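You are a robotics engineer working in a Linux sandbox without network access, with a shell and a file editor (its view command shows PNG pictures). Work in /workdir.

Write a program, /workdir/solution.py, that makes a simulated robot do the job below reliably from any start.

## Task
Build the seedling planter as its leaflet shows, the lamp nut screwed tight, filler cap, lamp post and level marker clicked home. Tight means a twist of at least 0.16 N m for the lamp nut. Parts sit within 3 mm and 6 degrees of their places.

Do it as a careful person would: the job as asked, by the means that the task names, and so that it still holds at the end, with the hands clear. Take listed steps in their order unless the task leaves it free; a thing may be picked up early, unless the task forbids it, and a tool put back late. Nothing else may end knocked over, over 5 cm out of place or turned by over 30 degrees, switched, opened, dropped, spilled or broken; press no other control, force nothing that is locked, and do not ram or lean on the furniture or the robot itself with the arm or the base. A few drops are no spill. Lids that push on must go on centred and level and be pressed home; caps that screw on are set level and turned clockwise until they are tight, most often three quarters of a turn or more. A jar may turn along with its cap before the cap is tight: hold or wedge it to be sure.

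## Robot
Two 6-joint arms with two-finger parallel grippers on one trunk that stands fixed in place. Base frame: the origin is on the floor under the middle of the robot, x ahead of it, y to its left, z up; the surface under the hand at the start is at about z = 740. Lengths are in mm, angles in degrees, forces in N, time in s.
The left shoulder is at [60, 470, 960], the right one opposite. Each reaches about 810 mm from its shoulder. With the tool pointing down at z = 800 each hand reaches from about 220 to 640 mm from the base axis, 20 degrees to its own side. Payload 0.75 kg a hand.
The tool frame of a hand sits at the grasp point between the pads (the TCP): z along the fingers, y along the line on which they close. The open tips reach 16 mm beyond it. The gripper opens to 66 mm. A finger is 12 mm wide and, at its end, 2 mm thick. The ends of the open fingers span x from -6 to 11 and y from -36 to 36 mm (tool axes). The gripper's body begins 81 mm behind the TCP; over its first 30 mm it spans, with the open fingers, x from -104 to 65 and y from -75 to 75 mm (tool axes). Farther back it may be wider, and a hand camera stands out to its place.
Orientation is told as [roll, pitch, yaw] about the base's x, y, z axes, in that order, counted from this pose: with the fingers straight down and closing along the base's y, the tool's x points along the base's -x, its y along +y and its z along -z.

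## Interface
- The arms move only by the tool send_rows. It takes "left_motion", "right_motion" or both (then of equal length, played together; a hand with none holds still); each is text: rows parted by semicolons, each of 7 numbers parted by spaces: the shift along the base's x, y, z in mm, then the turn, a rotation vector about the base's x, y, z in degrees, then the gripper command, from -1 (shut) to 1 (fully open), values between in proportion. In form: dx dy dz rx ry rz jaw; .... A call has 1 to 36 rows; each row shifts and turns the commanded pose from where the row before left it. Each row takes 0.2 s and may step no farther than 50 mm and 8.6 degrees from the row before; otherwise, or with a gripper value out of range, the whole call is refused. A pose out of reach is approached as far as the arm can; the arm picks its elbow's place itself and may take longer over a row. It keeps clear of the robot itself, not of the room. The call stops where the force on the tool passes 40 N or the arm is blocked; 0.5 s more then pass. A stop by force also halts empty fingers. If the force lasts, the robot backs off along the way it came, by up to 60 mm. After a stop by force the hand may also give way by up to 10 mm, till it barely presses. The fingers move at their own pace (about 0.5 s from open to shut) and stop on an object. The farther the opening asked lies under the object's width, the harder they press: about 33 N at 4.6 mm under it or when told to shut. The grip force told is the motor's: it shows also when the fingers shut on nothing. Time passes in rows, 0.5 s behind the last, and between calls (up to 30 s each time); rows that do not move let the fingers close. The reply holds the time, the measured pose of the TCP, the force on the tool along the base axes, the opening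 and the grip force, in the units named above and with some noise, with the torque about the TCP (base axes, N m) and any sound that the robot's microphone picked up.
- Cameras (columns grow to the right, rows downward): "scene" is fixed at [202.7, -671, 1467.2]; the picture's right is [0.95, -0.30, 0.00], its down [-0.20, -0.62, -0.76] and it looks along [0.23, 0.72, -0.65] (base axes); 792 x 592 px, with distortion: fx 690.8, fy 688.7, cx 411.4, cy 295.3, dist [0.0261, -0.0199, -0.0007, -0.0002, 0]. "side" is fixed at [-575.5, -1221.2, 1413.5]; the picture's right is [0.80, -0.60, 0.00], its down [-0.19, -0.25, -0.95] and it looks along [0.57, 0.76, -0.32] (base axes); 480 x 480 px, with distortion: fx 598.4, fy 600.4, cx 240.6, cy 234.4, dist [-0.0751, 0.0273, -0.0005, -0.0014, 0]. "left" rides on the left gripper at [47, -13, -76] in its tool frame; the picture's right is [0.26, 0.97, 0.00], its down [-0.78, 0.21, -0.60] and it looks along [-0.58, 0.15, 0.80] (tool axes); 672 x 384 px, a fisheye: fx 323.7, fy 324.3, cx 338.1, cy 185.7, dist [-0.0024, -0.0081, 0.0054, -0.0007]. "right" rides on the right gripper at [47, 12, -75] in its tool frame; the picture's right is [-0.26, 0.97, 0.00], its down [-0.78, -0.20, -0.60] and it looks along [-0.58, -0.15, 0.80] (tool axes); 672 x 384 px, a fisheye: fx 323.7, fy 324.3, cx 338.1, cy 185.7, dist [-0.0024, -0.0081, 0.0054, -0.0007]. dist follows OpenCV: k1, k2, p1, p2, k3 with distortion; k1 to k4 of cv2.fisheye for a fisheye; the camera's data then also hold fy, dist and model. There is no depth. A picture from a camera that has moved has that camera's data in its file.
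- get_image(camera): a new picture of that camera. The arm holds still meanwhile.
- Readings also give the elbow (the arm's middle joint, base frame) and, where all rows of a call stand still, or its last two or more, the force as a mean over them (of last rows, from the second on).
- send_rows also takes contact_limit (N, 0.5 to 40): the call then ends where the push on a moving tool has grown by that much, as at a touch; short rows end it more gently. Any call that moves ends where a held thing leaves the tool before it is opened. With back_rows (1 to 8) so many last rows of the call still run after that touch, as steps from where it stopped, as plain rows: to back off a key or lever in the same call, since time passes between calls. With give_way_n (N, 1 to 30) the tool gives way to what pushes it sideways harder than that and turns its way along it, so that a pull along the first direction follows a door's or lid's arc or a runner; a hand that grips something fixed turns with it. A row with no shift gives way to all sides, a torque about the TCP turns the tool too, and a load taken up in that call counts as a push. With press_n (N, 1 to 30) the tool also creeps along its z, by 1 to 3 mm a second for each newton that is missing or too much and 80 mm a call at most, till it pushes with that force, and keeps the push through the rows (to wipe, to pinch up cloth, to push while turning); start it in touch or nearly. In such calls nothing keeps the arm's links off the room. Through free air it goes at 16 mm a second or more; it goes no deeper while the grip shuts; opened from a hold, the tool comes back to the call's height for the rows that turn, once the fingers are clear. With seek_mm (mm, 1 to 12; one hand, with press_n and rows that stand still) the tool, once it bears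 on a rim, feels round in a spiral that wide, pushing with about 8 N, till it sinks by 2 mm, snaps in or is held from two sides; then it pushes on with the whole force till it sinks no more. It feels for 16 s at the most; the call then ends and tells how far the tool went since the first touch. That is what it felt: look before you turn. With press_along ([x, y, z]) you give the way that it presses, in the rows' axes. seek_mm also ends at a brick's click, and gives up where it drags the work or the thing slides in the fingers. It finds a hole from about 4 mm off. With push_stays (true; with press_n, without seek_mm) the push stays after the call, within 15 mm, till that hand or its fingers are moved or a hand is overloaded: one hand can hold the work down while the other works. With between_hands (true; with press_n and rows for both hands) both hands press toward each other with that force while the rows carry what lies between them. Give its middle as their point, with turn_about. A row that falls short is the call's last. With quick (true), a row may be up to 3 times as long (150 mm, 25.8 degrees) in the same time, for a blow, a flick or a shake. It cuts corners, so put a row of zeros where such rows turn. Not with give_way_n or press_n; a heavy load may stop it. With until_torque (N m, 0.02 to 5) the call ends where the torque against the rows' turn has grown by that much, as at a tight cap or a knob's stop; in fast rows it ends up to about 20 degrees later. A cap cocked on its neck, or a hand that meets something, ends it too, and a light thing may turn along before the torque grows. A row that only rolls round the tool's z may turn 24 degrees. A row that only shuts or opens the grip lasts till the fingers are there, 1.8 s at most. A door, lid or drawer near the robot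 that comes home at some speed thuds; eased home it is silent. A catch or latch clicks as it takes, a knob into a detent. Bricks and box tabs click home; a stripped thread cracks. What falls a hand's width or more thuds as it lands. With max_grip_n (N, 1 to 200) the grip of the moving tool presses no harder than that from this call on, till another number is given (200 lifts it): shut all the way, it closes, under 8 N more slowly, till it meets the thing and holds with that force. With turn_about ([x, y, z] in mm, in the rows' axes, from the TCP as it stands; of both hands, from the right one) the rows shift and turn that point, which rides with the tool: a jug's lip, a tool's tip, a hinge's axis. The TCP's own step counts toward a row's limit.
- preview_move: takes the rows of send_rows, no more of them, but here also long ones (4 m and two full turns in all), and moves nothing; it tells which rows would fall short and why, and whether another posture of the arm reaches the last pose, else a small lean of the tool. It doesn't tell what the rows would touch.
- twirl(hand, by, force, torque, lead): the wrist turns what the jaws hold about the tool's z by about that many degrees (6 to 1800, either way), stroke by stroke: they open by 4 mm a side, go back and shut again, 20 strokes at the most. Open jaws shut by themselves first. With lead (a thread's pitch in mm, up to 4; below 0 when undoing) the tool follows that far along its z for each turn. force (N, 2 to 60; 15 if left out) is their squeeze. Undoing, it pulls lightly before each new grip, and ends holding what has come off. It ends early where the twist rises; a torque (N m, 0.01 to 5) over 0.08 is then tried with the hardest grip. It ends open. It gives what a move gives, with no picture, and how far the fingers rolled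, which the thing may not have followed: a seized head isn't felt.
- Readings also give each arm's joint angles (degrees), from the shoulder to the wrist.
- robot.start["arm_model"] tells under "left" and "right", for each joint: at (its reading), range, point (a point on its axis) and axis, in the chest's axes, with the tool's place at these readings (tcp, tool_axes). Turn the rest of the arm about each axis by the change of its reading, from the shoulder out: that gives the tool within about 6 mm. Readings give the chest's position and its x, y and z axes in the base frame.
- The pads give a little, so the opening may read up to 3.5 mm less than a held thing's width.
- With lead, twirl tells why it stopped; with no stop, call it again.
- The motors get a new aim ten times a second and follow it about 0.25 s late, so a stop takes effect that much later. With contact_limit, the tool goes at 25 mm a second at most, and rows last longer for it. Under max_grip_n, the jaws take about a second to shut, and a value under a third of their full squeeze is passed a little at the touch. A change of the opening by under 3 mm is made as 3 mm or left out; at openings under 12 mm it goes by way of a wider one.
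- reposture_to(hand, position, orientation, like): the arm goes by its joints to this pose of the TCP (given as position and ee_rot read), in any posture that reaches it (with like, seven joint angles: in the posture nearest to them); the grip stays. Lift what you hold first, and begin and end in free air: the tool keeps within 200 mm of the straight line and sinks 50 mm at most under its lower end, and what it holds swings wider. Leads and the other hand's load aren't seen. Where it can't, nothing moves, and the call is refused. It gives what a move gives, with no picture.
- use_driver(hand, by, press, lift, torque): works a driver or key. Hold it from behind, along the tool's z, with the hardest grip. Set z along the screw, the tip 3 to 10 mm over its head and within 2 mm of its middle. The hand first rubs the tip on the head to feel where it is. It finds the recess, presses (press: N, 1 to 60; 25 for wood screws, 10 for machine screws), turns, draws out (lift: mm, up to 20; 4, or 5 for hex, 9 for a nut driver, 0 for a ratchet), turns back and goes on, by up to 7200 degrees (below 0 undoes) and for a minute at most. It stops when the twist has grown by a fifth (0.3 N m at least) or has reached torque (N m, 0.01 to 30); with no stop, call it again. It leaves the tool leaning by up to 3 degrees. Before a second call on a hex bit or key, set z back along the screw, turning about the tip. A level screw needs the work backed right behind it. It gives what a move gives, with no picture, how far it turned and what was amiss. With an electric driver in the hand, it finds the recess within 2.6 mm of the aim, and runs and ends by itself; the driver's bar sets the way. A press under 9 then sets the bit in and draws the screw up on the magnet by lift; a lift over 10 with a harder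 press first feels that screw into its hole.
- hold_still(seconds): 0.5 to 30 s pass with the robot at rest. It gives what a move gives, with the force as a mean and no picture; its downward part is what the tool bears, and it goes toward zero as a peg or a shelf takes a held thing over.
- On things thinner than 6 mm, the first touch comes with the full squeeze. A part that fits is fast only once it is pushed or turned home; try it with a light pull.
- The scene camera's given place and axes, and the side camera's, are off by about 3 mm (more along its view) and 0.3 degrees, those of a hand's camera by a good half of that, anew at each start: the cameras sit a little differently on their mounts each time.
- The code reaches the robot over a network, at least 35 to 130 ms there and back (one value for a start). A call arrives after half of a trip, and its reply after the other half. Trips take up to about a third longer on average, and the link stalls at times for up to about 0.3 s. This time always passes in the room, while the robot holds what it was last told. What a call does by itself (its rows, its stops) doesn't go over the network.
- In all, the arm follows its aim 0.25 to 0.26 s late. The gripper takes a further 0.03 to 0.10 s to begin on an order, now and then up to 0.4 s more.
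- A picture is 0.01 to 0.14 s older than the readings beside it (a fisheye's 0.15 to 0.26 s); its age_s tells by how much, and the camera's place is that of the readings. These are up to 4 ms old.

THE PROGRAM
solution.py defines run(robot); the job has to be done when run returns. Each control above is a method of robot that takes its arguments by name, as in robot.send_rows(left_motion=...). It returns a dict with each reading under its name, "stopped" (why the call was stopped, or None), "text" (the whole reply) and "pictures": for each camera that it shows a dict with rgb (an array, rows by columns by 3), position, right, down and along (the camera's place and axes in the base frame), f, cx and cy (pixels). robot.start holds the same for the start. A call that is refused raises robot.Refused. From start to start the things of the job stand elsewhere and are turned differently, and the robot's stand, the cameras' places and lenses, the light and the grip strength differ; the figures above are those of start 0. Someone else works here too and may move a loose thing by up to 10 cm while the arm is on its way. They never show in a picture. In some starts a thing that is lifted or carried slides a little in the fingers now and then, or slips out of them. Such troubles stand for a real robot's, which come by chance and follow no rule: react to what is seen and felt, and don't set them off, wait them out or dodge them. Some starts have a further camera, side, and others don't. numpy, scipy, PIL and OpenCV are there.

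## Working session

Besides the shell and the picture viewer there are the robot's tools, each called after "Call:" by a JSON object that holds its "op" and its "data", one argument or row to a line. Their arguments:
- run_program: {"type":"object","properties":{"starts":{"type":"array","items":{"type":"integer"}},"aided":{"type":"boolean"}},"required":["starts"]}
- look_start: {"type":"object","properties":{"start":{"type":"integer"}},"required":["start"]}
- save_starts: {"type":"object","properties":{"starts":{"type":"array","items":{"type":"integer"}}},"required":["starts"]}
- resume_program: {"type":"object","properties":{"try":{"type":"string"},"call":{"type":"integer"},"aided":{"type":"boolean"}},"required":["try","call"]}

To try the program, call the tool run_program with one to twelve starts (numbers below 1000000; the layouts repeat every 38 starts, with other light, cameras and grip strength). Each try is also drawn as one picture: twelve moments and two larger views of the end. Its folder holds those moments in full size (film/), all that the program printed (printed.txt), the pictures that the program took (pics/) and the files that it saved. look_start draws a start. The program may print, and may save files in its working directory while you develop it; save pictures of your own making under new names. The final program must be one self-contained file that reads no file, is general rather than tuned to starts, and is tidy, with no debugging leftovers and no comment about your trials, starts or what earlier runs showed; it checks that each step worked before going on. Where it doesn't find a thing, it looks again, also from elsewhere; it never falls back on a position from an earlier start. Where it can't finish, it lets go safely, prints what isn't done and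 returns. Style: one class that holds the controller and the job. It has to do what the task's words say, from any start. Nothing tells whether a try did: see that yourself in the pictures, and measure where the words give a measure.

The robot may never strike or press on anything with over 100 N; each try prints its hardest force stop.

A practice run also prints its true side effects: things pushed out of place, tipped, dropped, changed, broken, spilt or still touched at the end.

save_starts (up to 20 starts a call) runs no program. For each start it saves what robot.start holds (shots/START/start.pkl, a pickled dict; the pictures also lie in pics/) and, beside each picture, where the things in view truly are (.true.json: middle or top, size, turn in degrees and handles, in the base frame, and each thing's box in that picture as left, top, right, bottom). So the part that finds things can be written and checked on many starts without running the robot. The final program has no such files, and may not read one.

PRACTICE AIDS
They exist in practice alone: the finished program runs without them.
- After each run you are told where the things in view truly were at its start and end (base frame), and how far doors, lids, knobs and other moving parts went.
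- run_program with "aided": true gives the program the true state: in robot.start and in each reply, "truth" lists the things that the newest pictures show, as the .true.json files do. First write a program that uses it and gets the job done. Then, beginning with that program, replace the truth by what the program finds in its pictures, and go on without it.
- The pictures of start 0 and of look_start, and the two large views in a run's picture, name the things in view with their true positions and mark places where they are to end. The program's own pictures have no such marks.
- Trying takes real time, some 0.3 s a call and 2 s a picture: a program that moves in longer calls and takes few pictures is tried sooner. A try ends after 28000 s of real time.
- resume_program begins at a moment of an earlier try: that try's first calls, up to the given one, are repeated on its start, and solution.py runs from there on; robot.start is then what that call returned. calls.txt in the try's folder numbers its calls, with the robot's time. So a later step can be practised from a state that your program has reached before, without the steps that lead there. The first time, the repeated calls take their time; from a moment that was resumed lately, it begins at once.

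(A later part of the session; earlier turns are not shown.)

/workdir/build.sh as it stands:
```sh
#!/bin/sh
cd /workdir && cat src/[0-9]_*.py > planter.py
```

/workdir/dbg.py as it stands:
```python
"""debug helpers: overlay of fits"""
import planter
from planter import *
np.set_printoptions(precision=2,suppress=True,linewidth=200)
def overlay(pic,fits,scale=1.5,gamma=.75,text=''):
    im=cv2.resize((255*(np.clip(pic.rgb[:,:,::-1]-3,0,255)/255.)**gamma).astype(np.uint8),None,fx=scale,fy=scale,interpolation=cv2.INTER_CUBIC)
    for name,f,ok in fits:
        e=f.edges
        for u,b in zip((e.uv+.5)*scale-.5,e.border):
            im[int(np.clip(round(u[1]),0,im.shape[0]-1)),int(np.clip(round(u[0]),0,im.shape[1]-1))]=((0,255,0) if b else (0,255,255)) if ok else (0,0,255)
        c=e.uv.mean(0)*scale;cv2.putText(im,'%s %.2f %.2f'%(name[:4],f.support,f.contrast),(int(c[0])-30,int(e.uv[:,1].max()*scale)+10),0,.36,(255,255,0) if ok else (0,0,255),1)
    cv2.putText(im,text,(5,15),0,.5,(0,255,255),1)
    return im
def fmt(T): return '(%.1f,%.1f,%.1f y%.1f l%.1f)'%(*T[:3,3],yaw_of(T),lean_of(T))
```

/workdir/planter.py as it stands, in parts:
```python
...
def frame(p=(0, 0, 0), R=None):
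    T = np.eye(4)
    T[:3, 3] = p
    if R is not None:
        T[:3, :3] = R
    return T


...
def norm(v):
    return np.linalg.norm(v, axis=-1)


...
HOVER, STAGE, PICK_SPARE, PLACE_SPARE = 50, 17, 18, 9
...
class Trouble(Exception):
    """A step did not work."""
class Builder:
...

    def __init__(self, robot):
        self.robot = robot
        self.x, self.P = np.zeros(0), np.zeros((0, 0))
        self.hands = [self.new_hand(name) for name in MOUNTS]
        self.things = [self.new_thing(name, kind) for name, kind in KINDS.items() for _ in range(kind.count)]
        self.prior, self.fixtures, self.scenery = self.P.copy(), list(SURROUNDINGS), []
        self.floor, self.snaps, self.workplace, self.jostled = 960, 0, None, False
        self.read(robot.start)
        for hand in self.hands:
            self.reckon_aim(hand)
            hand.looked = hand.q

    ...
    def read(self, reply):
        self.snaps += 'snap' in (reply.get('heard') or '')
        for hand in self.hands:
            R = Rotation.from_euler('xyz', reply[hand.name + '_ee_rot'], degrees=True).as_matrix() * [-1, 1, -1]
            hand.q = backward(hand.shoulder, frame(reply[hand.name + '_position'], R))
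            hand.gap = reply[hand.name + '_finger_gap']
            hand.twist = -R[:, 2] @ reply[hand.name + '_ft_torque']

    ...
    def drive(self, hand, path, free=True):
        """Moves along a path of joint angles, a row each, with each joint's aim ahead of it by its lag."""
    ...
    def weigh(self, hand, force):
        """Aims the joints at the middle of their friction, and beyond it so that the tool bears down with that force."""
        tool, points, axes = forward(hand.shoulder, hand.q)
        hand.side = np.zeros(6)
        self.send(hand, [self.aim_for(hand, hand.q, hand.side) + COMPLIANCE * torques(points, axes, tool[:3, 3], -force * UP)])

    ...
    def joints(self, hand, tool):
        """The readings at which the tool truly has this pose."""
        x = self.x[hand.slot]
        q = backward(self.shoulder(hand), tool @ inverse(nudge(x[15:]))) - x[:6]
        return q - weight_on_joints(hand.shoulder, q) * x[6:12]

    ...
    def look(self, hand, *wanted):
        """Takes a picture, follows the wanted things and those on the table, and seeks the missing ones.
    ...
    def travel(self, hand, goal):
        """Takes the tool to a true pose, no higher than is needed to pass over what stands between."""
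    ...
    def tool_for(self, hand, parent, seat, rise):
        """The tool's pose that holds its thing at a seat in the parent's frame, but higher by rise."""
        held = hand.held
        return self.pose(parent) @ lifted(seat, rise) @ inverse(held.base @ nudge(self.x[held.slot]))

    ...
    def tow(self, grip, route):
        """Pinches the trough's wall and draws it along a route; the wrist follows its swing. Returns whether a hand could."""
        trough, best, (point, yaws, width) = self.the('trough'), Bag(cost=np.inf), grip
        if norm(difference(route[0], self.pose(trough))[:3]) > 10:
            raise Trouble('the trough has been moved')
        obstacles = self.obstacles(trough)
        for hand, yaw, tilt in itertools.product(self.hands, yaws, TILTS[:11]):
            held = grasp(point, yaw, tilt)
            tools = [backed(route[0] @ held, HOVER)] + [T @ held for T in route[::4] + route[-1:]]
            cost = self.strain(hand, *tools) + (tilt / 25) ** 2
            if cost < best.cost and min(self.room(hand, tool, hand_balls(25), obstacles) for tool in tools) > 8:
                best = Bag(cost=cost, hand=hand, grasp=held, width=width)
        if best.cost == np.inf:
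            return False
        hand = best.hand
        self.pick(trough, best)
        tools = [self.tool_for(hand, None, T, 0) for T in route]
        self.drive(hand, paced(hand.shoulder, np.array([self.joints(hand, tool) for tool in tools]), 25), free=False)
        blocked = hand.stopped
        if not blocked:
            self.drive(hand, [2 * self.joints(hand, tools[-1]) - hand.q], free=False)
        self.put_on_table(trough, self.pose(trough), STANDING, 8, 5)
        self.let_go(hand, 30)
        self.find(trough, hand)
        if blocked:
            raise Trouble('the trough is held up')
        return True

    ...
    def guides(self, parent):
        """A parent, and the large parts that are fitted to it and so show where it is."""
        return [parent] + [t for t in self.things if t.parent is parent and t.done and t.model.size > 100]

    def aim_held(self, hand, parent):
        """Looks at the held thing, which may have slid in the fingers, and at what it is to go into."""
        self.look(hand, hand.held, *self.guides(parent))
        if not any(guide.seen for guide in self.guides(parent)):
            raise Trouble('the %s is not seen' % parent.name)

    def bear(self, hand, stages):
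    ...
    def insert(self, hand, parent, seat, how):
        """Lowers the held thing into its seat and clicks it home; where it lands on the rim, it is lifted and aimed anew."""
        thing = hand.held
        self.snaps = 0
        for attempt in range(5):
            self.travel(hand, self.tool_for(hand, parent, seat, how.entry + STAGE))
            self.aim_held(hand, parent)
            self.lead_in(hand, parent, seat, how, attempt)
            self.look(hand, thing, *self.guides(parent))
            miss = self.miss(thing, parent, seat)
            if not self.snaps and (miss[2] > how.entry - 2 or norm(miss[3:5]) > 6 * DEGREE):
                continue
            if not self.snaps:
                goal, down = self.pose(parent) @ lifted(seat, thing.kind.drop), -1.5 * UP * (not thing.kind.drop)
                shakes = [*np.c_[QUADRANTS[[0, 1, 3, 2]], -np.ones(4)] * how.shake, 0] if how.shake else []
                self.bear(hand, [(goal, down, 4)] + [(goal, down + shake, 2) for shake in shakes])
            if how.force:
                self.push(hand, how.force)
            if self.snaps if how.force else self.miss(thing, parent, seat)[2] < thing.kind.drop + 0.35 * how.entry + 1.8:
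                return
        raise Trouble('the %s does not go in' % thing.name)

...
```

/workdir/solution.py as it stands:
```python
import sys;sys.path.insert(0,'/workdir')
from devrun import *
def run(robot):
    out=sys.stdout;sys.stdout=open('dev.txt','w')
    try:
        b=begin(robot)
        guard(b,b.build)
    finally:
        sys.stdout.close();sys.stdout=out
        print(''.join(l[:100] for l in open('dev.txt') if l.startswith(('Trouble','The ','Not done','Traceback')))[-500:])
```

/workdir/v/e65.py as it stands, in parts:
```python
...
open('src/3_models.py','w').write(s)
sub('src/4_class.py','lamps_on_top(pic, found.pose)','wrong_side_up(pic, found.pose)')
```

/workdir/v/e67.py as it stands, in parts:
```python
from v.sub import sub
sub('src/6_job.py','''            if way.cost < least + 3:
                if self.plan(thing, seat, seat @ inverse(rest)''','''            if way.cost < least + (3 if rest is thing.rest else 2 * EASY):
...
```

View /workdir/v/a.png

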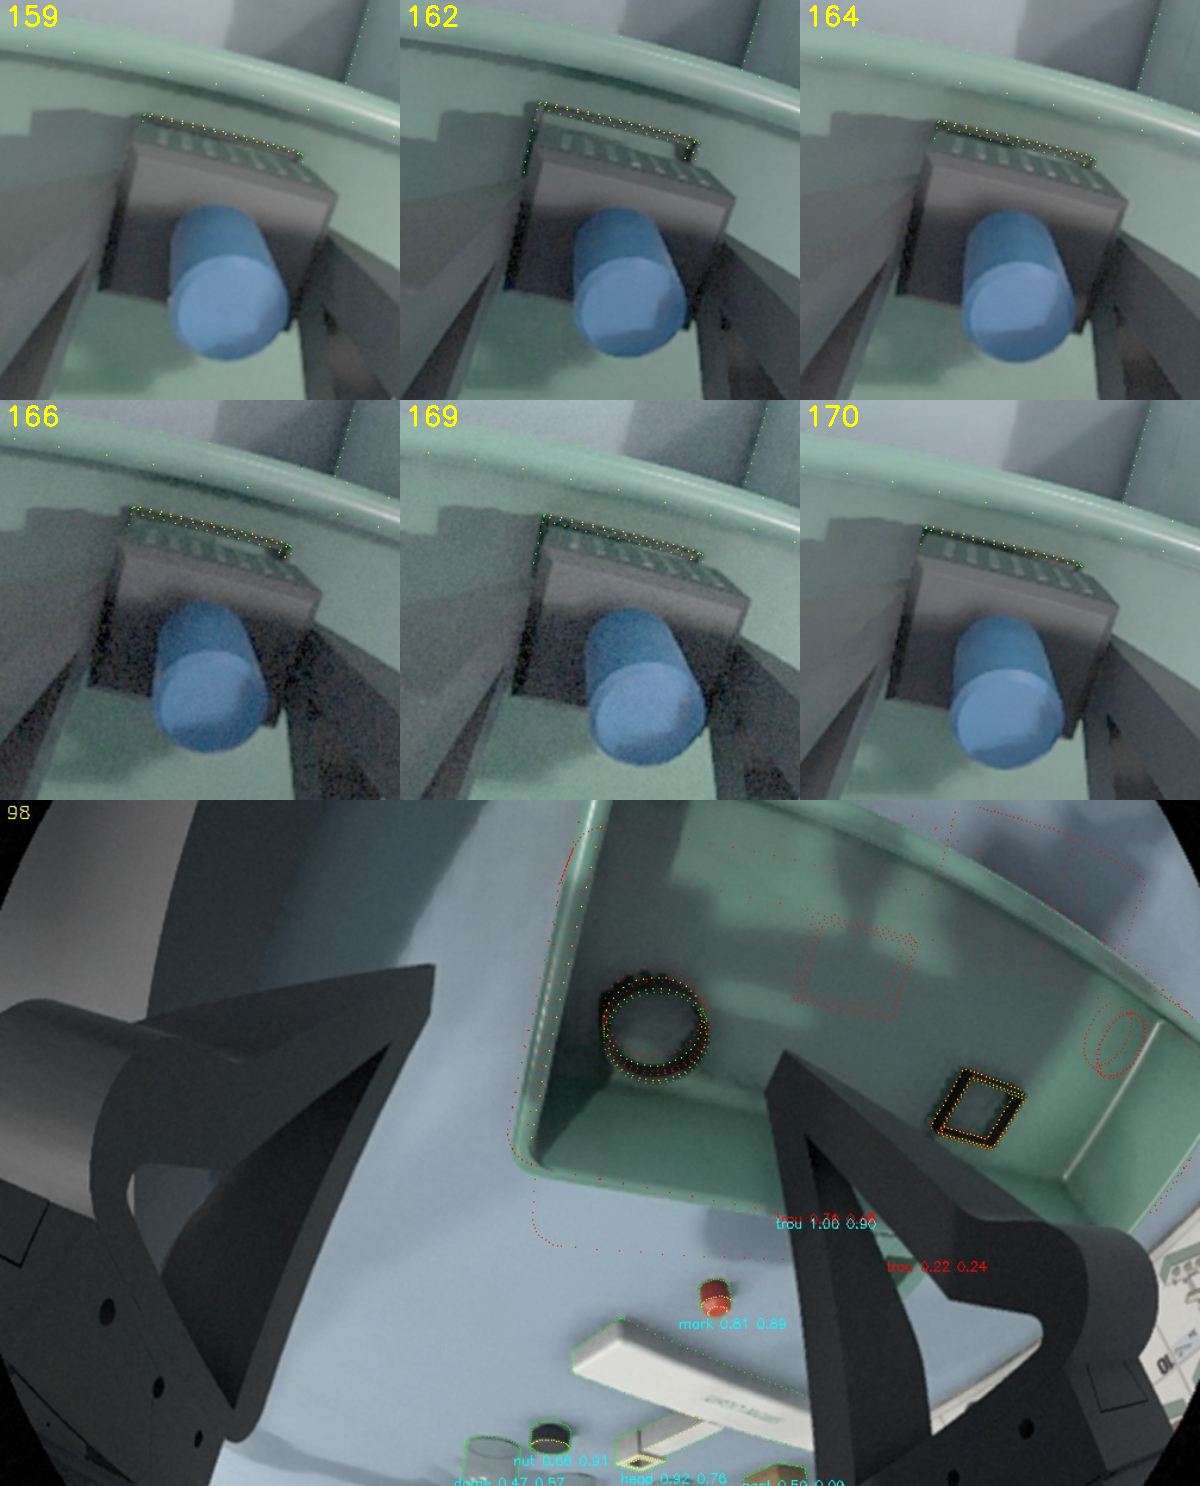

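```bash
cd /workdir; cat > v/e68.py <<'E'
from v.sub import sub
sub('src/6_job.py','''    def aim_held(self, hand, parent):
        """Looks at the held thing, which may have slid in the fingers, and at what it is to go into."""
        self.look(hand, hand.held, *self.guides(parent))
        if not any(guide.seen for guide in self.guides(parent)):
            raise Trouble('the %s is not seen' % parent.name)
''','''    def aim_held(self, hand, parent, tool):
        """From that pose of the tool, looks at the held thing, which may have slid, and at what it is to go into.

        Where the one hides the other, it is held a little aside.
        """
        for aside in ((0, 0, 0), (0, 25, 25)):
            self.travel(hand, frame(aside) @ tool)
            self.look(hand, hand.held, *self.guides(parent))
            if any(guide.seen for guide in self.guides(parent)):
                return
        raise Trouble('the %s is not seen' % parent.name)
''')
sub('src/6_job.py','''            self.travel(hand, self.tool_for(hand, parent, seat, how.entry + STAGE))
            self.aim_held(hand, parent)
''','''            self.aim_held(hand, parent, self.tool_for(hand, parent, seat, how.entry + STAGE))
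''')
sub('src/6_job.py','''            self.drive(hand, [2 * self.joints(hand, tools[-1]) - hand.q], free=False)
''','''            self.drive(hand, [2 * self.joints(hand, tools[-1]) - hand.q], free=False)
            self.weigh(hand, 0)
''')
sub('src/4_class.py','''    def __init__(self, robot):
''','''    def __init__(self, robot):
        """The filter's states are x, with covariance P. Until all that stands about is known, views keep above floor.

        Snaps counts the clicks heard, and jostled tells that the fitted parts have been touched since they were checked.
        """
''')
E
PYTHONPATH=. python v/e68.py; ./build.sh; awk '{ if (length($0)>m) m=length($0) } END {print m}' planter.py; python -m pyflakes planter.py 2>&1 | head; python - <<'E'
import pickle,glob,numpy as np,sys
# how far the tow ends from its goal, and the spring on release
import re
for f in sorted(glob.glob('/workdir/runs/055_*/dev.txt')):
    L=open(f).read().split('\n');o=[]
    for i,l in enumerate(L):
        if 'grip 30' in l and 'drive' in L[i-1] and re.search(r'drive . 1 ',L[i-1]) and 'drive' in L[i-2]:
            g=lambda s:'%.0f'%np.linalg.norm([float(x) for x in re.search(r'tcp \[([^]]*)\]',s).group(1).split()])
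            o.append('/'.join(g(L[j]) for j in (i-2,i-1,i+1) if 'tcp' in L[j]))
    print(f[-11:-8],o)
E
```

```text
130
python3.13: No module named pyflakes
159 ['15/13/2', '16/25/3']
160 ['16/20/3', '18/17/0']
161 ['20/25/3', '4/5/2', '11/22/2']
162 ['15/20/1', '13/23/4']
163 ['12/7/0', '19/29/5', '2/2/2']
164 ['16/21/5', '12/24/3']
165 ['16/26/0', '16/13/3']
166 ['9/14/2', '14/24/6']
167 ['4/5/9', '19/17/9']
168 ['11/14/25', '14/19/5']
169 ['12/14/4', '13/20/3']
170 ['19/23/3', '20/14/1']
```

```bash
cd /workdir; OMP_NUM_THREADS=1 python v/dry.py 0 7 | cut -c1-150; cp planter.py solution.py; cp planter.py v/planter_q3.py
```

```text
0 t=857 pics=127 cpu=21 floL0/0P capL0/0P marR0/10P troR5/-45 troL1/-20 capL1/-20 potL1/20 pluL1/-30 domR1/-20 domR2/-30 posR2/-38
7 t=814 pics=126 cpu=19 pumL0/0P floL0/0P capR0/10P marR0/0P capR1/-20 potL1/20 pluL2/-38 domR1/-20 domR3/-38 posR2/-38
```

Call:
{"op": "run_program", "data": {
  "starts": [171,172,173,174,175,176,177,178,179,180,181,182]
}}

```text
start 171: the program ran to its end; ended at 1058 s after 619 calls; force stops 0; side effects: none; picture: runs/056_start171/film.png
truly, at the start (base frame, mm): planter trough middle [578.0, 39.0, 771.0], turned -92.0 degrees; water pump middle [398.0, 142.0, 765.0], turned -86.0 degrees; level float middle [419.0, 59.0, 782.0], turned -76.0 degrees; planter deck middle [533.0, 267.0, 757.0], turned 2.0 degrees; net pot middle [327.0, 390.0, 760.0], turned -125.0 degrees; seedling plug middle [448.0, 513.0, 770.0], turned -71.0 degrees; grow dome middle [321.0, -284.0, 760.0], turned -117.0 degrees; net pot middle [516.0, 387.0, 760.0], turned -110.0 degrees; seedling plug middle [520.0, 503.0, 770.0], turned -61.0 degrees; grow dome middle [414.0, -363.0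, 760.0], turned -102.0 degrees; net pot middle [588.0, 408.0, 760.0], turned -95.0 degrees; seedling plug middle [596.0, 510.0, 770.0], turned 6.0 degrees; grow dome middle [570.0, -410.0, 760.0], turned -89.0 degrees; net pot middle [693.0, 436.0, 760.0], turned -91.0 degrees; seedling plug middle [755.0, 361.0, 770.0], turned 26.0 degrees; grow dome middle [741.0, -374.0, 760.0], turned -84.0 degrees
truly, at the end (base frame, mm): planter trough middle [393.0, 0.0, 771.0], turned -180.0 degrees; water pump middle [438.0, -10.0, 771.0], turned 0.0 degrees; level float middle [287.0, -12.0, 788.0], turned -73.0 degrees; planter deck middle [393.0, 18.0, 813.0], turned 180.0 degrees; net pot middle [289.0, 41.0, 794.0], turned -125.0 degrees; seedling plug middle [289.0, 41.0, 806.0], turned -69.0 degrees; grow dome middle [289.0, 41.0, 826.0], turned -117.0 degrees; net pot middle [359.0, 39.0, 794.0], turned -107.0 degrees; seedling plug middle [359.0, 40.0, 806.0], turned -59.0 degrees; grow dome middle [358.0, 39.0, 826.0], turned -117.0 degrees; net pot middle [429.0, 39.0, 794.0], turned -95.0 degrees; seedling plug middle [429.0, 40.0, 806.0], turned 7.0 degrees; grow dome middle [429.0, 40.0, 826.0], turned -90.0 degrees; net pot middle [499.0, 40.0, 794.0], turned -92.0 degrees; seedling plug middle [499.0, 40.0, 806.0], turned 24.0 degrees; grow dome middle [500.0, 41.0, 826.0], turned -24.0 degrees
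The planter is built.

start 172: the program ran to its end; ended at 1085 s after 608 calls; force stops 0; side effects: none; picture: runs/056_start172/film.png
truly, at the start (base frame, mm): planter trough middle [580.0, 27.0, 771.0], turned -91.0 degrees; water pump middle [436.0, 138.0, 765.0], turned -87.0 degrees; level float middle [374.0, 39.0, 782.0], turned -93.0 degrees; planter deck middle [503.0, 284.0, 757.0], turned 6.0 degrees; net pot middle [422.0, 419.0, 760.0], turned -127.0 degrees; seedling plug middle [313.0, 348.0, 770.0], turned -107.0 degrees; grow dome middle [452.0, -419.0, 760.0], turned -92.0 degrees; net pot middle [507.0, 449.0, 760.0], turned -90.0 degrees; seedling plug middle [530.0, 513.0, 770.0], turned -17.0 degrees; grow dome middle [481.0, -355.0, 760.0], turned -89.0 degrees; net pot middle [600.0, 422.0, 760.0], turned -75.0 degrees; seedling plug middle [594.0, 486.0, 770.0], turned -21.0 degrees; grow dome middle [605.0, -396.0, 760.0], turned -77.0 degrees; net pot middle [687.0, 420.0, 760.0], turned -81.0 degrees; seedling plug middle [709.0, 501.0, 770.0], turned 74.0 degrees; grow dome middle [751.0, -340.0, 760.0], turned -52.0 degrees
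truly, at the end (base frame, mm): planter trough middle [387.0, -13.0, 771.0], turned 180.0 degrees; water pump middle [432.0, -23.0, 771.0], turned 0.0 degrees; level float middle [281.0, -23.0, 788.0], turned -93.0 degrees; planter deck middle [387.0, 5.0, 813.0], turned 179.0 degrees; net pot middle [282.0, 28.0, 794.0], turned -126.0 degrees; seedling plug middle [282.0, 28.0, 806.0], turned -101.0 degrees; grow dome middle [282.0, 28.0, 826.0], turned -93.0 degrees; net pot middle [351.0, 27.0, 794.0], turned -88.0 degrees; seedling plug middle [351.0, 27.0, 806.0], turned -15.0 degrees; grow dome middle [351.0, 27.0, 826.0], turned -90.0 degrees; net pot middle [421.0, 27.0, 794.0], turned -78.0 degrees; seedling plug middle [420.0, 27.0, 806.0], turned -23.0 degrees; grow dome middle [421.0, 27.0, 826.0], turned -92.0 degrees; net pot middle [491.0, 26.0, 794.0], turned -100.0 degrees; seedling plug middle [491.0, 26.0, 806.0], turned 40.0 degrees; grow dome middle [492.0, 25.0, 826.0], turned -129.0 degrees
The planter is built.

start 173: the program ran to its end; ended at 1043 s after 623 calls; force stops 0; side effects: none; picture: runs/056_start173/film.png
truly, at the start (base frame, mm): planter trough middle [558.0, 63.0, 771.0], turned -88.0 degrees; water pump middle [440.0, 158.0, 765.0], turned -70.0 degrees; level float middle [397.0, 83.0, 782.0], turned -100.0 degrees; planter deck middle [543.0, 297.0, 757.0], turned -2.0 degrees; net pot middle [329.0, 370.0, 760.0], turned -94.0 degrees; seedling plug middle [353.0, 482.0, 770.0], turned -108.0 degrees; grow dome middle [382.0, -352.0, 760.0], turned -106.0 degrees; net pot middle [481.0, 399.0, 760.0], turned -92.0 degrees; seedling plug middle [513.0, 478.0, 770.0], turned -10.0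 degrees; grow dome middle [491.0, -366.0, 760.0], turned -81.0 degrees; net pot middle [577.0, 418.0, 760.0], turned -71.0 degrees; seedling plug middle [599.0, 477.0, 770.0], turned 16.0 degrees; grow dome middle [581.0, -380.0, 760.0], turned -102.0 degrees; net pot middle [736.0, 382.0, 760.0], turned -73.0 degrees; seedling plug middle [678.0, 478.0, 770.0], turned 49.0 degrees; grow dome middle [667.0, -391.0, 760.0], turned -126.0 degrees
truly, at the end (base frame, mm): planter trough middle [395.0, 1.0, 771.0], turned 179.0 degrees; water pump middle [440.0, -10.0, 771.0], turned -1.0 degrees; level float middle [291.0, -10.0, 788.0], turned -98.0 degrees; planter deck middle [395.0, 19.0, 813.0], turned 179.0 degrees; net pot middle [291.0, 42.0, 794.0], turned -103.0 degrees; seedling plug middle [291.0, 43.0, 806.0], turned -116.0 degrees; grow dome middle [291.0, 42.0, 826.0], turned -106.0 degrees; net pot middle [361.0, 42.0, 794.0], turned -92.0 degrees; seedling plug middle [361.0, 43.0, 806.0], turned -10.0 degrees; grow dome middle [361.0, 43.0, 826.0], turned -81.0 degrees; net pot middle [429.0, 41.0, 794.0], turned -76.0 degrees; seedling plug middle [429.0, 41.0, 806.0], turned 11.0 degrees; grow dome middle [429.0, 40.0, 826.0], turned -100.0 degrees; net pot middle [499.0, 41.0, 794.0], turned -117.0 degrees; seedling plug middle [499.0, 41.0, 806.0], turned 20.0 degrees; grow dome middle [499.0, 41.0, 826.0], turned -125.0 degrees
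The planter is built.

start 174: the program ran to its end; ended at 1054 s after 602 calls; force stops 0; side effects: none; picture: runs/056_start174/film.png
truly, at the start (base frame, mm): planter trough middle [593.0, 48.0, 771.0], turned -93.0 degrees; water pump middle [468.0, 133.0, 765.0], turned -84.0 degrees; level float middle [428.0, 79.0, 782.0], turned -80.0 degrees; planter deck middle [550.0, 293.0, 757.0], turned 2.0 degrees; net pot middle [339.0, 273.0, 760.0], turned -128.0 degrees; seedling plug middle [471.0, 526.0, 770.0], turned -75.0 degrees; grow dome middle [352.0, -371.0, 760.0], turned -89.0 degrees; net pot middle [442.0, 405.0, 760.0], turned -81.0 degrees; seedling plug middle [515.0, 467.0, 770.0], turned -76.0 degrees; grow dome middle [448.0, -374.0, 760.0], turned -112.0 degrees; net pot middle [549.0, 411.0, 760.0], turned -89.0 degrees; seedling plug middle [603.0, 497.0, 770.0], turned 35.0 degrees; grow dome middle [572.0, -348.0, 760.0], turned -107.0 degrees; net pot middle [763.0, 335.0, 760.0], turned -114.0 degrees; seedling plug middle [702.0, 456.0, 770.0], turned 79.0 degrees; grow dome middle [762.0, -386.0, 760.0], turned -109.0 degrees
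truly, at the end (base frame, mm): planter trough middle [393.0, 18.0, 771.0], turned -179.0 degrees; water pump middle [438.0, 8.0, 771.0], turned 0.0 degrees; level float middle [288.0, 5.0, 788.0], turned -79.0 degrees; planter deck middle [393.0, 37.0, 813.0], turned -179.0 degrees; net pot middle [288.0, 56.0, 794.0], turned -135.0 degrees; seedling plug middle [288.0, 57.0, 806.0], turned -80.0 degrees; grow dome middle [288.0, 56.0, 826.0], turned -89.0 degrees; net pot middle [358.0, 59.0, 794.0], turned -81.0 degrees; seedling plug middle [358.0, 59.0, 806.0], turned -76.0 degrees; grow dome middle [357.0, 58.0, 826.0], turned -126.0 degrees; net pot middle [427.0, 60.0, 794.0], turned -90.0 degrees; seedling plug middle [427.0, 59.0, 806.0], turned 35.0 degrees; grow dome middle [427.0, 59.0, 826.0], turned -63.0 degrees; net pot middle [496.0, 62.0, 794.0], turned 137.0 degrees; seedling plug middle [497.0, 61.0, 806.0], turned 75.0 degrees; grow dome middle [497.0, 61.0, 826.0], turned -109.0 degrees
The planter is built.

start 175: the program ran to its end; ended at 1070 s after 633 calls; force stops 0; side effects: none; picture: runs/056_start175/film.png
truly, at the start (base frame, mm): planter trough middle [608.0, 51.0, 771.0], turned -97.0 degrees; water pump middle [469.0, 199.0, 765.0], turned -89.0 degrees; level float middle [404.0, 109.0, 782.0], turned -102.0 degrees; planter deck middle [632.0, 301.0, 757.0], turned 0.0 degrees; net pot middle [391.0, 340.0, 760.0], turned -59.0 degrees; seedling plug middle [314.0, 392.0, 770.0], turned -99.0 degrees; grow dome middle [425.0, -419.0, 760.0], turned -115.0 degrees; net pot middle [498.0, 401.0, 760.0], turned -105.0 degrees; seedling plug middle [411.0, 459.0, 770.0], turned -30.0 degrees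; grow dome middle [526.0, -398.0, 760.0], turned -100.0 degrees; net pot middle [598.0, 432.0, 760.0], turned -96.0 degrees; seedling plug middle [553.0, 520.0, 770.0], turned -9.0 degrees; grow dome middle [603.0, -356.0, 760.0], turned -92.0 degrees; net pot middle [696.0, 405.0, 760.0], turned -109.0 degrees; seedling plug middle [795.0, 470.0, 770.0], turned 61.0 degrees; grow dome middle [741.0, -300.0, 760.0], turned -103.0 degrees
truly, at the end (base frame, mm): planter trough middle [385.0, -2.0, 771.0], turned -180.0 degrees; water pump middle [431.0, -12.0, 771.0], turned 0.0 degrees; level float middle [280.0, -15.0, 788.0], turned -100.0 degrees; planter deck middle [386.0, 16.0, 813.0], turned -180.0 degrees; net pot middle [280.0, 38.0, 794.0], turned -55.0 degrees; seedling plug middle [280.0, 38.0, 806.0], turned -95.0 degrees; grow dome middle [280.0, 38.0, 826.0], turned -115.0 degrees; net pot middle [350.0, 37.0, 794.0], turned -105.0 degrees; seedling plug middle [350.0, 37.0, 806.0], turned -32.0 degrees; grow dome middle [351.0, 37.0, 826.0], turned -100.0 degrees; net pot middle [420.0, 38.0, 794.0], turned -97.0 degrees; seedling plug middle [420.0, 38.0, 806.0], turned -10.0 degrees; grow dome middle [420.0, 38.0, 826.0], turned -92.0 degrees; net pot middle [492.0, 39.0, 794.0], turned -125.0 degrees; seedling plug middle [492.0, 39.0, 806.0], turned -33.0 degrees; grow dome middle [492.0, 40.0, 826.0], turned -12.0 degrees
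The planter is built.

start 176: the program ran to its end; ended at 1027 s after 630 calls; force stops 0; side effects: none; picture: runs/056_start176/film.png
truly, at the start (base frame, mm): planter trough middle [600.0, 52.0, 771.0], turned -87.0 degrees; water pump middle [429.0, 131.0, 765.0], turned -103.0 degrees; level float middle [411.0, 79.0, 782.0], turned -91.0 degrees; planter deck middle [613.0, 291.0, 757.0], turned 0.0 degrees; net pot middle [424.0, 340.0, 760.0], turned -117.0 degrees; seedling plug middle [319.0, 363.0, 770.0], turned -76.0 degrees; grow dome middle [405.0, -396.0, 760.0], turned -99.0 degrees; net pot middle [489.0, 421.0, 760.0], turned -85.0 degrees; seedling plug middle [425.0, 499.0, 770.0], turned -57.0 degrees; grow dome middle [514.0, -397.0, 760.0], turned -63.0 degrees; net pot middle [573.0, 445.0, 760.0], turned -67.0 degrees; seedling plug middle [489.0, 482.0, 770.0], turned 41.0 degrees; grow dome middle [610.0, -355.0, 760.0], turned -87.0 degrees; net pot middle [675.0, 408.0, 760.0], turned -114.0 degrees; seedling plug middle [791.0, 386.0, 770.0], turned 45.0 degrees; grow dome middle [774.0, -298.0, 760.0], turned -89.0 degrees
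truly, at the end (base frame, mm): planter trough middle [405.0, 7.0, 771.0], turned 180.0 degrees; water pump middle [450.0, -3.0, 771.0], turned -1.0 degrees; level float middle [300.0, -5.0, 788.0], turned -87.0 degrees; planter deck middle [406.0, 25.0, 813.0], turned 180.0 degrees; net pot middle [301.0, 47.0, 794.0], turned -122.0 degrees; seedling plug middle [301.0, 46.0, 806.0], turned -83.0 degrees; grow dome middle [302.0, 46.0, 826.0], turned -99.0 degrees; net pot middle [372.0, 46.0, 794.0], turned -78.0 degrees; seedling plug middle [372.0, 47.0, 806.0], turned -51.0 degrees; grow dome middle [372.0, 46.0, 826.0], turned -77.0 degrees; net pot middle [441.0, 46.0, 794.0], turned -69.0 degrees; seedling plug middle [441.0, 45.0, 806.0], turned 41.0 degrees; grow dome middle [441.0, 45.0, 826.0], turned -88.0 degrees; net pot middle [512.0, 45.0, 794.0], turned -135.0 degrees; seedling plug middle [512.0, 45.0, 806.0], turned -48.0 degrees; grow dome middle [512.0, 45.0, 826.0], turned 6.0 degrees
The planter is built.

start 177: the program ran to its end; ended at 994 s after 594 calls; force stops 0; side effects: none; picture: runs/056_start177/film.png
truly, at the start (base frame, mm): planter trough middle [583.0, 47.0, 771.0], turned -98.0 degrees; water pump middle [366.0, 60.0, 765.0], turned -108.0 degrees; level float middle [436.0, 63.0, 782.0], turned -100.0 degrees; planter deck middle [557.0, 292.0, 757.0], turned 1.0 degrees; net pot middle [343.0, 330.0, 760.0], turned -106.0 degrees; seedling plug middle [327.0, 470.0, 770.0], turned -102.0 degrees; grow dome middle [304.0, -288.0, 760.0], turned -80.0 degrees; net pot middle [455.0, 408.0, 760.0], turned -82.0 degrees; seedling plug middle [465.0, 467.0, 770.0], turned -62.0 degrees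; grow dome middle [448.0, -375.0, 760.0], turned -100.0 degrees; net pot middle [567.0, 395.0, 760.0], turned -85.0 degrees; seedling plug middle [534.0, 481.0, 770.0], turned 17.0 degrees; grow dome middle [595.0, -381.0, 760.0], turned -63.0 degrees; net pot middle [655.0, 406.0, 760.0], turned -91.0 degrees; seedling plug middle [620.0, 475.0, 770.0], turned 87.0 degrees; grow dome middle [673.0, -395.0, 760.0], turned -114.0 degrees
truly, at the end (base frame, mm): planter trough middle [391.0, -14.0, 771.0], turned 179.0 degrees; water pump middle [436.0, -25.0, 771.0], turned -1.0 degrees; level float middle [286.0, -24.0, 788.0], turned -99.0 degrees; planter deck middle [391.0, 4.0, 813.0], turned 180.0 degrees; net pot middle [285.0, 27.0, 794.0], turned -105.0 degrees; seedling plug middle [285.0, 27.0, 806.0], turned -103.0 degrees; grow dome middle [286.0, 28.0, 826.0], turned -79.0 degrees; net pot middle [355.0, 26.0, 794.0], turned -82.0 degrees; seedling plug middle [356.0, 26.0, 806.0], turned -62.0 degrees; grow dome middle [355.0, 26.0, 826.0], turned -99.0 degrees; net pot middle [425.0, 25.0, 794.0], turned -84.0 degrees; seedling plug middle [425.0, 26.0, 806.0], turned 20.0 degrees; grow dome middle [425.0, 25.0, 826.0], turned -63.0 degrees; net pot middle [495.0, 25.0, 794.0], turned -107.0 degrees; seedling plug middle [495.0, 25.0, 806.0], turned 40.0 degrees; grow dome middle [496.0, 25.0, 826.0], turned -130.0 degrees
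The planter is built.

start 178: the program ran to its end; ended at 1095 s after 634 calls; force stops 0; side effects: none; picture: runs/056_start178/film.png
truly, at the start (base frame, mm): planter trough middle [571.0, 50.0, 771.0], turned -88.0 degrees; water pump middle [437.0, 171.0, 765.0], turned -64.0 degrees; level float middle [434.0, 82.0, 782.0], turned -113.0 degrees; planter deck middle [540.0, 278.0, 757.0], turned -1.0 degrees; net pot middle [428.0, 428.0, 760.0], turned -54.0 degrees; seedling plug middle [339.0, 387.0, 770.0], turned -108.0 degrees; grow dome middle [306.0, -230.0, 760.0], turned -128.0 degrees; net pot middle [509.0, 434.0, 760.0], turned -115.0 degrees; seedling plug middle [499.0, 506.0, 770.0], turned -65.0 degrees; grow dome middle [523.0, -387.0, 760.0], turned -116.0 degrees; net pot middle [587.0, 382.0, 760.0], turned -74.0 degrees; seedling plug middle [596.0, 457.0, 770.0], turned 1.0 degrees; grow dome middle [604.0, -388.0, 760.0], turned -77.0 degrees; net pot middle [732.0, 351.0, 760.0], turned -94.0 degrees; seedling plug middle [676.0, 512.0, 770.0], turned 51.0 degrees; grow dome middle [778.0, -311.0, 760.0], turned -115.0 degrees
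truly, at the end (base frame, mm): planter trough middle [397.0, 7.0, 771.0], turned 179.0 degrees; water pump middle [442.0, -4.0, 771.0], turned -1.0 degrees; level float middle [292.0, -3.0, 788.0], turned -109.0 degrees; planter deck middle [398.0, 25.0, 813.0], turned 179.0 degrees; net pot middle [293.0, 49.0, 794.0], turned -50.0 degrees; seedling plug middle [293.0, 49.0, 806.0], turned -91.0 degrees; grow dome middle [293.0, 49.0, 826.0], turned -129.0 degrees; net pot middle [363.0, 47.0, 794.0], turned -117.0 degrees; seedling plug middle [363.0, 47.0, 806.0], turned -64.0 degrees; grow dome middle [363.0, 47.0, 826.0], turned -117.0 degrees; net pot middle [433.0, 47.0, 794.0], turned -76.0 degrees; seedling plug middle [433.0, 47.0, 806.0], turned 1.0 degrees; grow dome middle [432.0, 47.0, 826.0], turned -75.0 degrees; net pot middle [503.0, 44.0, 794.0], turned -93.0 degrees; seedling plug middle [503.0, 45.0, 806.0], turned 62.0 degrees; grow dome middle [502.0, 45.0, 826.0], turned -25.0 degrees
The planter is built.

start 179: the program ran to its end; ended at 1068 s after 632 calls; force stops 0; side effects: none; picture: runs/056_start179/film.png
truly, at the start (base frame, mm): planter trough middle [571.0, 62.0, 771.0], turned -91.0 degrees; water pump middle [374.0, 120.0, 765.0], turned -82.0 degrees; level float middle [432.0, 61.0, 782.0], turned -79.0 degrees; planter deck middle [541.0, 293.0, 757.0], turned -4.0 degrees; net pot middle [423.0, 442.0, 760.0], turned -100.0 degrees; seedling plug middle [334.0, 349.0, 770.0], turned -117.0 degrees; grow dome middle [317.0, -360.0, 760.0], turned -70.0 degrees; net pot middle [503.0, 414.0, 760.0], turned -104.0 degrees; seedling plug middle [499.0, 489.0, 770.0], turned -54.0 degrees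; grow dome middle [513.0, -368.0, 760.0], turned -74.0 degrees; net pot middle [578.0, 440.0, 760.0], turned -90.0 degrees; seedling plug middle [582.0, 517.0, 770.0], turned 4.0 degrees; grow dome middle [566.0, -299.0, 760.0], turned -89.0 degrees; net pot middle [773.0, 356.0, 760.0], turned -117.0 degrees; seedling plug middle [775.0, 447.0, 770.0], turned 26.0 degrees; grow dome middle [759.0, -306.0, 760.0], turned -126.0 degrees
truly, at the end (base frame, mm): planter trough middle [402.0, 5.0, 771.0], turned -179.0 degrees; water pump middle [448.0, -5.0, 771.0], turned 0.0 degrees; level float middle [298.0, -8.0, 788.0], turned -79.0 degrees; planter deck middle [403.0, 23.0, 813.0], turned -179.0 degrees; net pot middle [297.0, 43.0, 794.0], turned -105.0 degrees; seedling plug middle [297.0, 43.0, 806.0], turned -121.0 degrees; grow dome middle [298.0, 43.0, 826.0], turned -70.0 degrees; net pot middle [367.0, 44.0, 794.0], turned -104.0 degrees; seedling plug middle [366.0, 44.0, 806.0], turned -56.0 degrees; grow dome middle [367.0, 44.0, 826.0], turned -74.0 degrees; net pot middle [437.0, 44.0, 794.0], turned -80.0 degrees; seedling plug middle [436.0, 44.0, 806.0], turned 13.0 degrees; grow dome middle [436.0, 44.0, 826.0], turned -58.0 degrees; net pot middle [508.0, 45.0, 794.0], turned 136.0 degrees; seedling plug middle [508.0, 44.0, 806.0], turned 24.0 degrees; grow dome middle [509.0, 45.0, 826.0], turned -35.0 degrees
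Trouble: the pot has been moved.
The planter is built.

start 180: the program ran to its end; ended at 1044 s after 621 calls; force stops 0; side effects: none; picture: runs/056_start180/film.png
truly, at the start (base frame, mm): planter trough middle [569.0, 41.0, 771.0], turned -91.0 degrees; water pump middle [346.0, 86.0, 765.0], turned -117.0 degrees; level float middle [420.0, 58.0, 782.0], turned -109.0 degrees; planter deck middle [539.0, 279.0, 757.0], turned -5.0 degrees; net pot middle [382.0, 401.0, 760.0], turned -70.0 degrees; seedling plug middle [322.0, 357.0, 770.0], turned -99.0 degrees; grow dome middle [324.0, -352.0, 760.0], turned -98.0 degrees; net pot middle [507.0, 398.0, 760.0], turned -127.0 degrees; seedling plug middle [522.0, 465.0, 770.0], turned -60.0 degrees; grow dome middle [486.0, -409.0, 760.0], turned -85.0 degrees; net pot middle [581.0, 400.0, 760.0], turned -75.0 degrees; seedling plug middle [575.0, 467.0, 770.0], turned 4.0 degrees; grow dome middle [693.0, -242.0, 760.0], turned -90.0 degrees; net pot middle [777.0, 395.0, 760.0], turned -75.0 degrees; seedling plug middle [736.0, 479.0, 770.0], turned 78.0 degrees; grow dome middle [649.0, -382.0, 760.0], turned -87.0 degrees
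truly, at the end (base frame, mm): planter trough middle [396.0, 9.0, 771.0], turned -179.0 degrees; water pump middle [441.0, 0.0, 771.0], turned 1.0 degrees; level float middle [291.0, -3.0, 788.0], turned -108.0 degrees; planter deck middle [396.0, 28.0, 813.0], turned -179.0 degrees; net pot middle [290.0, 47.0, 794.0], turned -74.0 degrees; seedling plug middle [290.0, 47.0, 806.0], turned -103.0 degrees; grow dome middle [290.0, 47.0, 826.0], turned -98.0 degrees; net pot middle [359.0, 48.0, 794.0], turned -130.0 degrees; seedling plug middle [359.0, 48.0, 806.0], turned -62.0 degrees; grow dome middle [358.0, 48.0, 826.0], turned -85.0 degrees; net pot middle [429.0, 51.0, 794.0], turned -74.0 degrees; seedling plug middle [429.0, 50.0, 806.0], turned 9.0 degrees; grow dome middle [499.0, 52.0, 826.0], turned -37.0 degrees; net pot middle [499.0, 52.0, 794.0], turned -164.0 degrees; seedling plug middle [499.0, 52.0, 806.0], turned 37.0 degrees; grow dome middle [429.0, 51.0, 826.0], turned -88.0 degrees
The planter is built.

start 181: the program ran to its end; ended at 1077 s after 626 calls; force stops 0; side effects: none; picture: runs/056_start181/film.png
truly, at the start (base frame, mm): planter trough middle [596.0, 40.0, 771.0], turned -84.0 degrees; water pump middle [429.0, 139.0, 765.0], turned -107.0 degrees; level float middle [376.0, 64.0, 782.0], turned -66.0 degrees; planter deck middle [531.0, 286.0, 757.0], turned 3.0 degrees; net pot middle [422.0, 427.0, 760.0], turned -84.0 degrees; seedling plug middle [359.0, 408.0, 770.0], turned -129.0 degrees; grow dome middle [444.0, -420.0, 760.0], turned -80.0 degrees; net pot middle [513.0, 422.0, 760.0], turned -79.0 degrees; seedling plug middle [436.0, 488.0, 770.0], turned -44.0 degrees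; grow dome middle [521.0, -385.0, 760.0], turned -85.0 degrees; net pot middle [581.0, 397.0, 760.0], turned -102.0 degrees; seedling plug middle [515.0, 496.0, 770.0], turned -1.0 degrees; grow dome middle [607.0, -375.0, 760.0], turned -85.0 degrees; net pot middle [722.0, 296.0, 760.0], turned -99.0 degrees; seedling plug middle [594.0, 482.0, 770.0], turned 84.0 degrees; grow dome middle [786.0, -361.0, 760.0], turned -81.0 degrees
truly, at the end (base frame, mm): planter trough middle [396.0, -1.0, 771.0], turned -179.0 degrees; water pump middle [442.0, -11.0, 771.0], turned 0.0 degrees; level float middle [291.0, -14.0, 788.0], turned -66.0 degrees; planter deck middle [395.0, 17.0, 813.0], turned -179.0 degrees; net pot middle [289.0, 37.0, 794.0], turned -79.0 degrees; seedling plug middle [289.0, 38.0, 806.0], turned -123.0 degrees; grow dome middle [290.0, 38.0, 826.0], turned -79.0 degrees; net pot middle [360.0, 39.0, 794.0], turned -77.0 degrees; seedling plug middle [360.0, 38.0, 806.0], turned -42.0 degrees; grow dome middle [360.0, 39.0, 826.0], turned -83.0 degrees; net pot middle [429.0, 39.0, 794.0], turned -104.0 degrees; seedling plug middle [429.0, 38.0, 806.0], turned -4.0 degrees; grow dome middle [429.0, 39.0, 826.0], turned -93.0 degrees; net pot middle [499.0, 40.0, 794.0], turned -134.0 degrees; seedling plug middle [499.0, 41.0, 806.0], turned 83.0 degrees; grow dome middle [500.0, 41.0, 826.0], turned -22.0 degrees
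Trouble: the head slipped out.
The planter is built.

start 182: the program ran to its end; ended at 1157 s after 648 calls; force stops 0; side effects: none; picture: runs/056_start182/film.png
truly, at the start (base frame, mm): planter trough middle [570.0, 27.0, 771.0], turned -90.0 degrees; water pump middle [366.0, 110.0, 765.0], turned -93.0 degrees; level float middle [435.0, 117.0, 782.0], turned -106.0 degrees; planter deck middle [492.0, 277.0, 757.0], turned -7.0 degrees; net pot middle [436.0, 451.0, 760.0], turned -82.0 degrees; seedling plug middle [341.0, 418.0, 770.0], turned -84.0 degrees; grow dome middle [371.0, -398.0, 760.0], turned -113.0 degrees; net pot middle [521.0, 397.0, 760.0], turned -102.0 degrees; seedling plug middle [503.0, 481.0, 770.0], turned -70.0 degrees; grow dome middle [443.0, -383.0, 760.0], turned -90.0 degrees; net pot middle [603.0, 399.0, 760.0], turned -92.0 degrees; seedling plug middle [571.0, 455.0, 770.0], turned -5.0 degrees; grow dome middle [547.0, -392.0, 760.0], turned -75.0 degrees; net pot middle [782.0, 301.0, 760.0], turned -77.0 degrees; seedling plug middle [734.0, 364.0, 770.0], turned 30.0 degrees; grow dome middle [732.0, -383.0, 760.0], turned -117.0 degrees
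truly, at the end (base frame, mm): planter trough middle [395.0, 12.0, 771.0], turned 179.0 degrees; water pump middle [440.0, 1.0, 771.0], turned -1.0 degrees; level float middle [290.0, 0.0, 788.0], turned -106.0 degrees; planter deck middle [395.0, 29.0, 813.0], turned 179.0 degrees; net pot middle [290.0, 52.0, 794.0], turned -76.0 degrees; seedling plug middle [359.0, 51.0, 806.0], turned -87.0 degrees; grow dome middle [290.0, 51.0, 826.0], turned -113.0 degrees; net pot middle [359.0, 51.0, 794.0], turned -106.0 degrees; seedling plug middle [429.0, 50.0, 806.0], turned -68.0 degrees; grow dome middle [358.0, 50.0, 826.0], turned -105.0 degrees; net pot middle [429.0, 50.0, 794.0], turned -92.0 degrees; seedling plug middle [500.0, 50.0, 806.0], turned 9.0 degrees; grow dome middle [428.0, 50.0, 826.0], turned -92.0 degrees; net pot middle [500.0, 50.0, 794.0], turned 164.0 degrees; seedling plug middle [289.0, 51.0, 806.0], turned 156.0 degrees; grow dome middle [501.0, 50.0, 826.0], turned -118.0 degrees
The planter is built.
```

```bash
cd /workdir && cmp solution.py v/planter_q3.py && cmp solution.py planter.py && wc -l solution.py && cat v/fin.py && ls runs | grep '^056'
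```

```text
1987 solution.py
"""montage of the end of each try of a run: last film frame (crop) + last hand picture"""
import sys,glob,cv2,numpy as np,os
run=sys.argv[1];sel=sys.argv[2:]
ds=sorted(glob.glob('/workdir/runs/%s_start*'%run),key=lambda d:int(d.split('start')[-1]))
if sel: ds=[d for d in ds if d.split('start')[-1] in sel]
tiles=[]
for d in ds:
    f=cv2.imread(sorted(glob.glob(d+'/film/*.png'))[-1])
    g=f.astype(int);m=((g[...,1]-g[...,2]>12)&(g[...,1]-g[...,0]>6)).astype(np.uint8);m[:,int(f.shape[1]*.72):]=0
    n,l,st,c=cv2.connectedComponentsWithStats(cv2.dilate(m,np.ones((9,9),np.uint8)));k=1+st[1:,4].argmax();x,y=c[k]
    x0=int(np.clip(x-125,0,f.shape[1]-240));y0=int(np.clip(y-155,0,f.shape[0]-210))
    a=cv2.resize(f[y0:y0+210,x0:x0+240],None,fx=1.7,fy=1.7,interpolation=cv2.INTER_CUBIC)
    p=cv2.imread(sorted(glob.glob(d+'/pics/*.png'),key=lambda s:int(os.path.basename(s).split('_')[0]))[-1])[:357,140:540]
    t=np.hstack([a[:357],p]);t=(255*(t/255)**.75).astype(np.uint8)
    cv2.putText(t,d.split('start')[-1],(5,25),0,.9,(0,255,255),2);tiles.append(t)
while len(tiles)%2: tiles.append(0*tiles[0])
cv2.imwrite('/workdir/v/a.png',np.vstack([np.hstack(tiles[i:i+2]) for i in range(0,len(tiles),2)]))
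056_start171
056_start172
056_start173
056_start174
056_start175
056_start176
056_start177
056_start178
056_start179
056_start180
056_start181
056_start182
```

```bash
cd /workdir && python v/fin.py 056 && python -c "
from PIL import Image
print(Image.open('v/a.png').size)"
```

```text
(1616, 2142)
```

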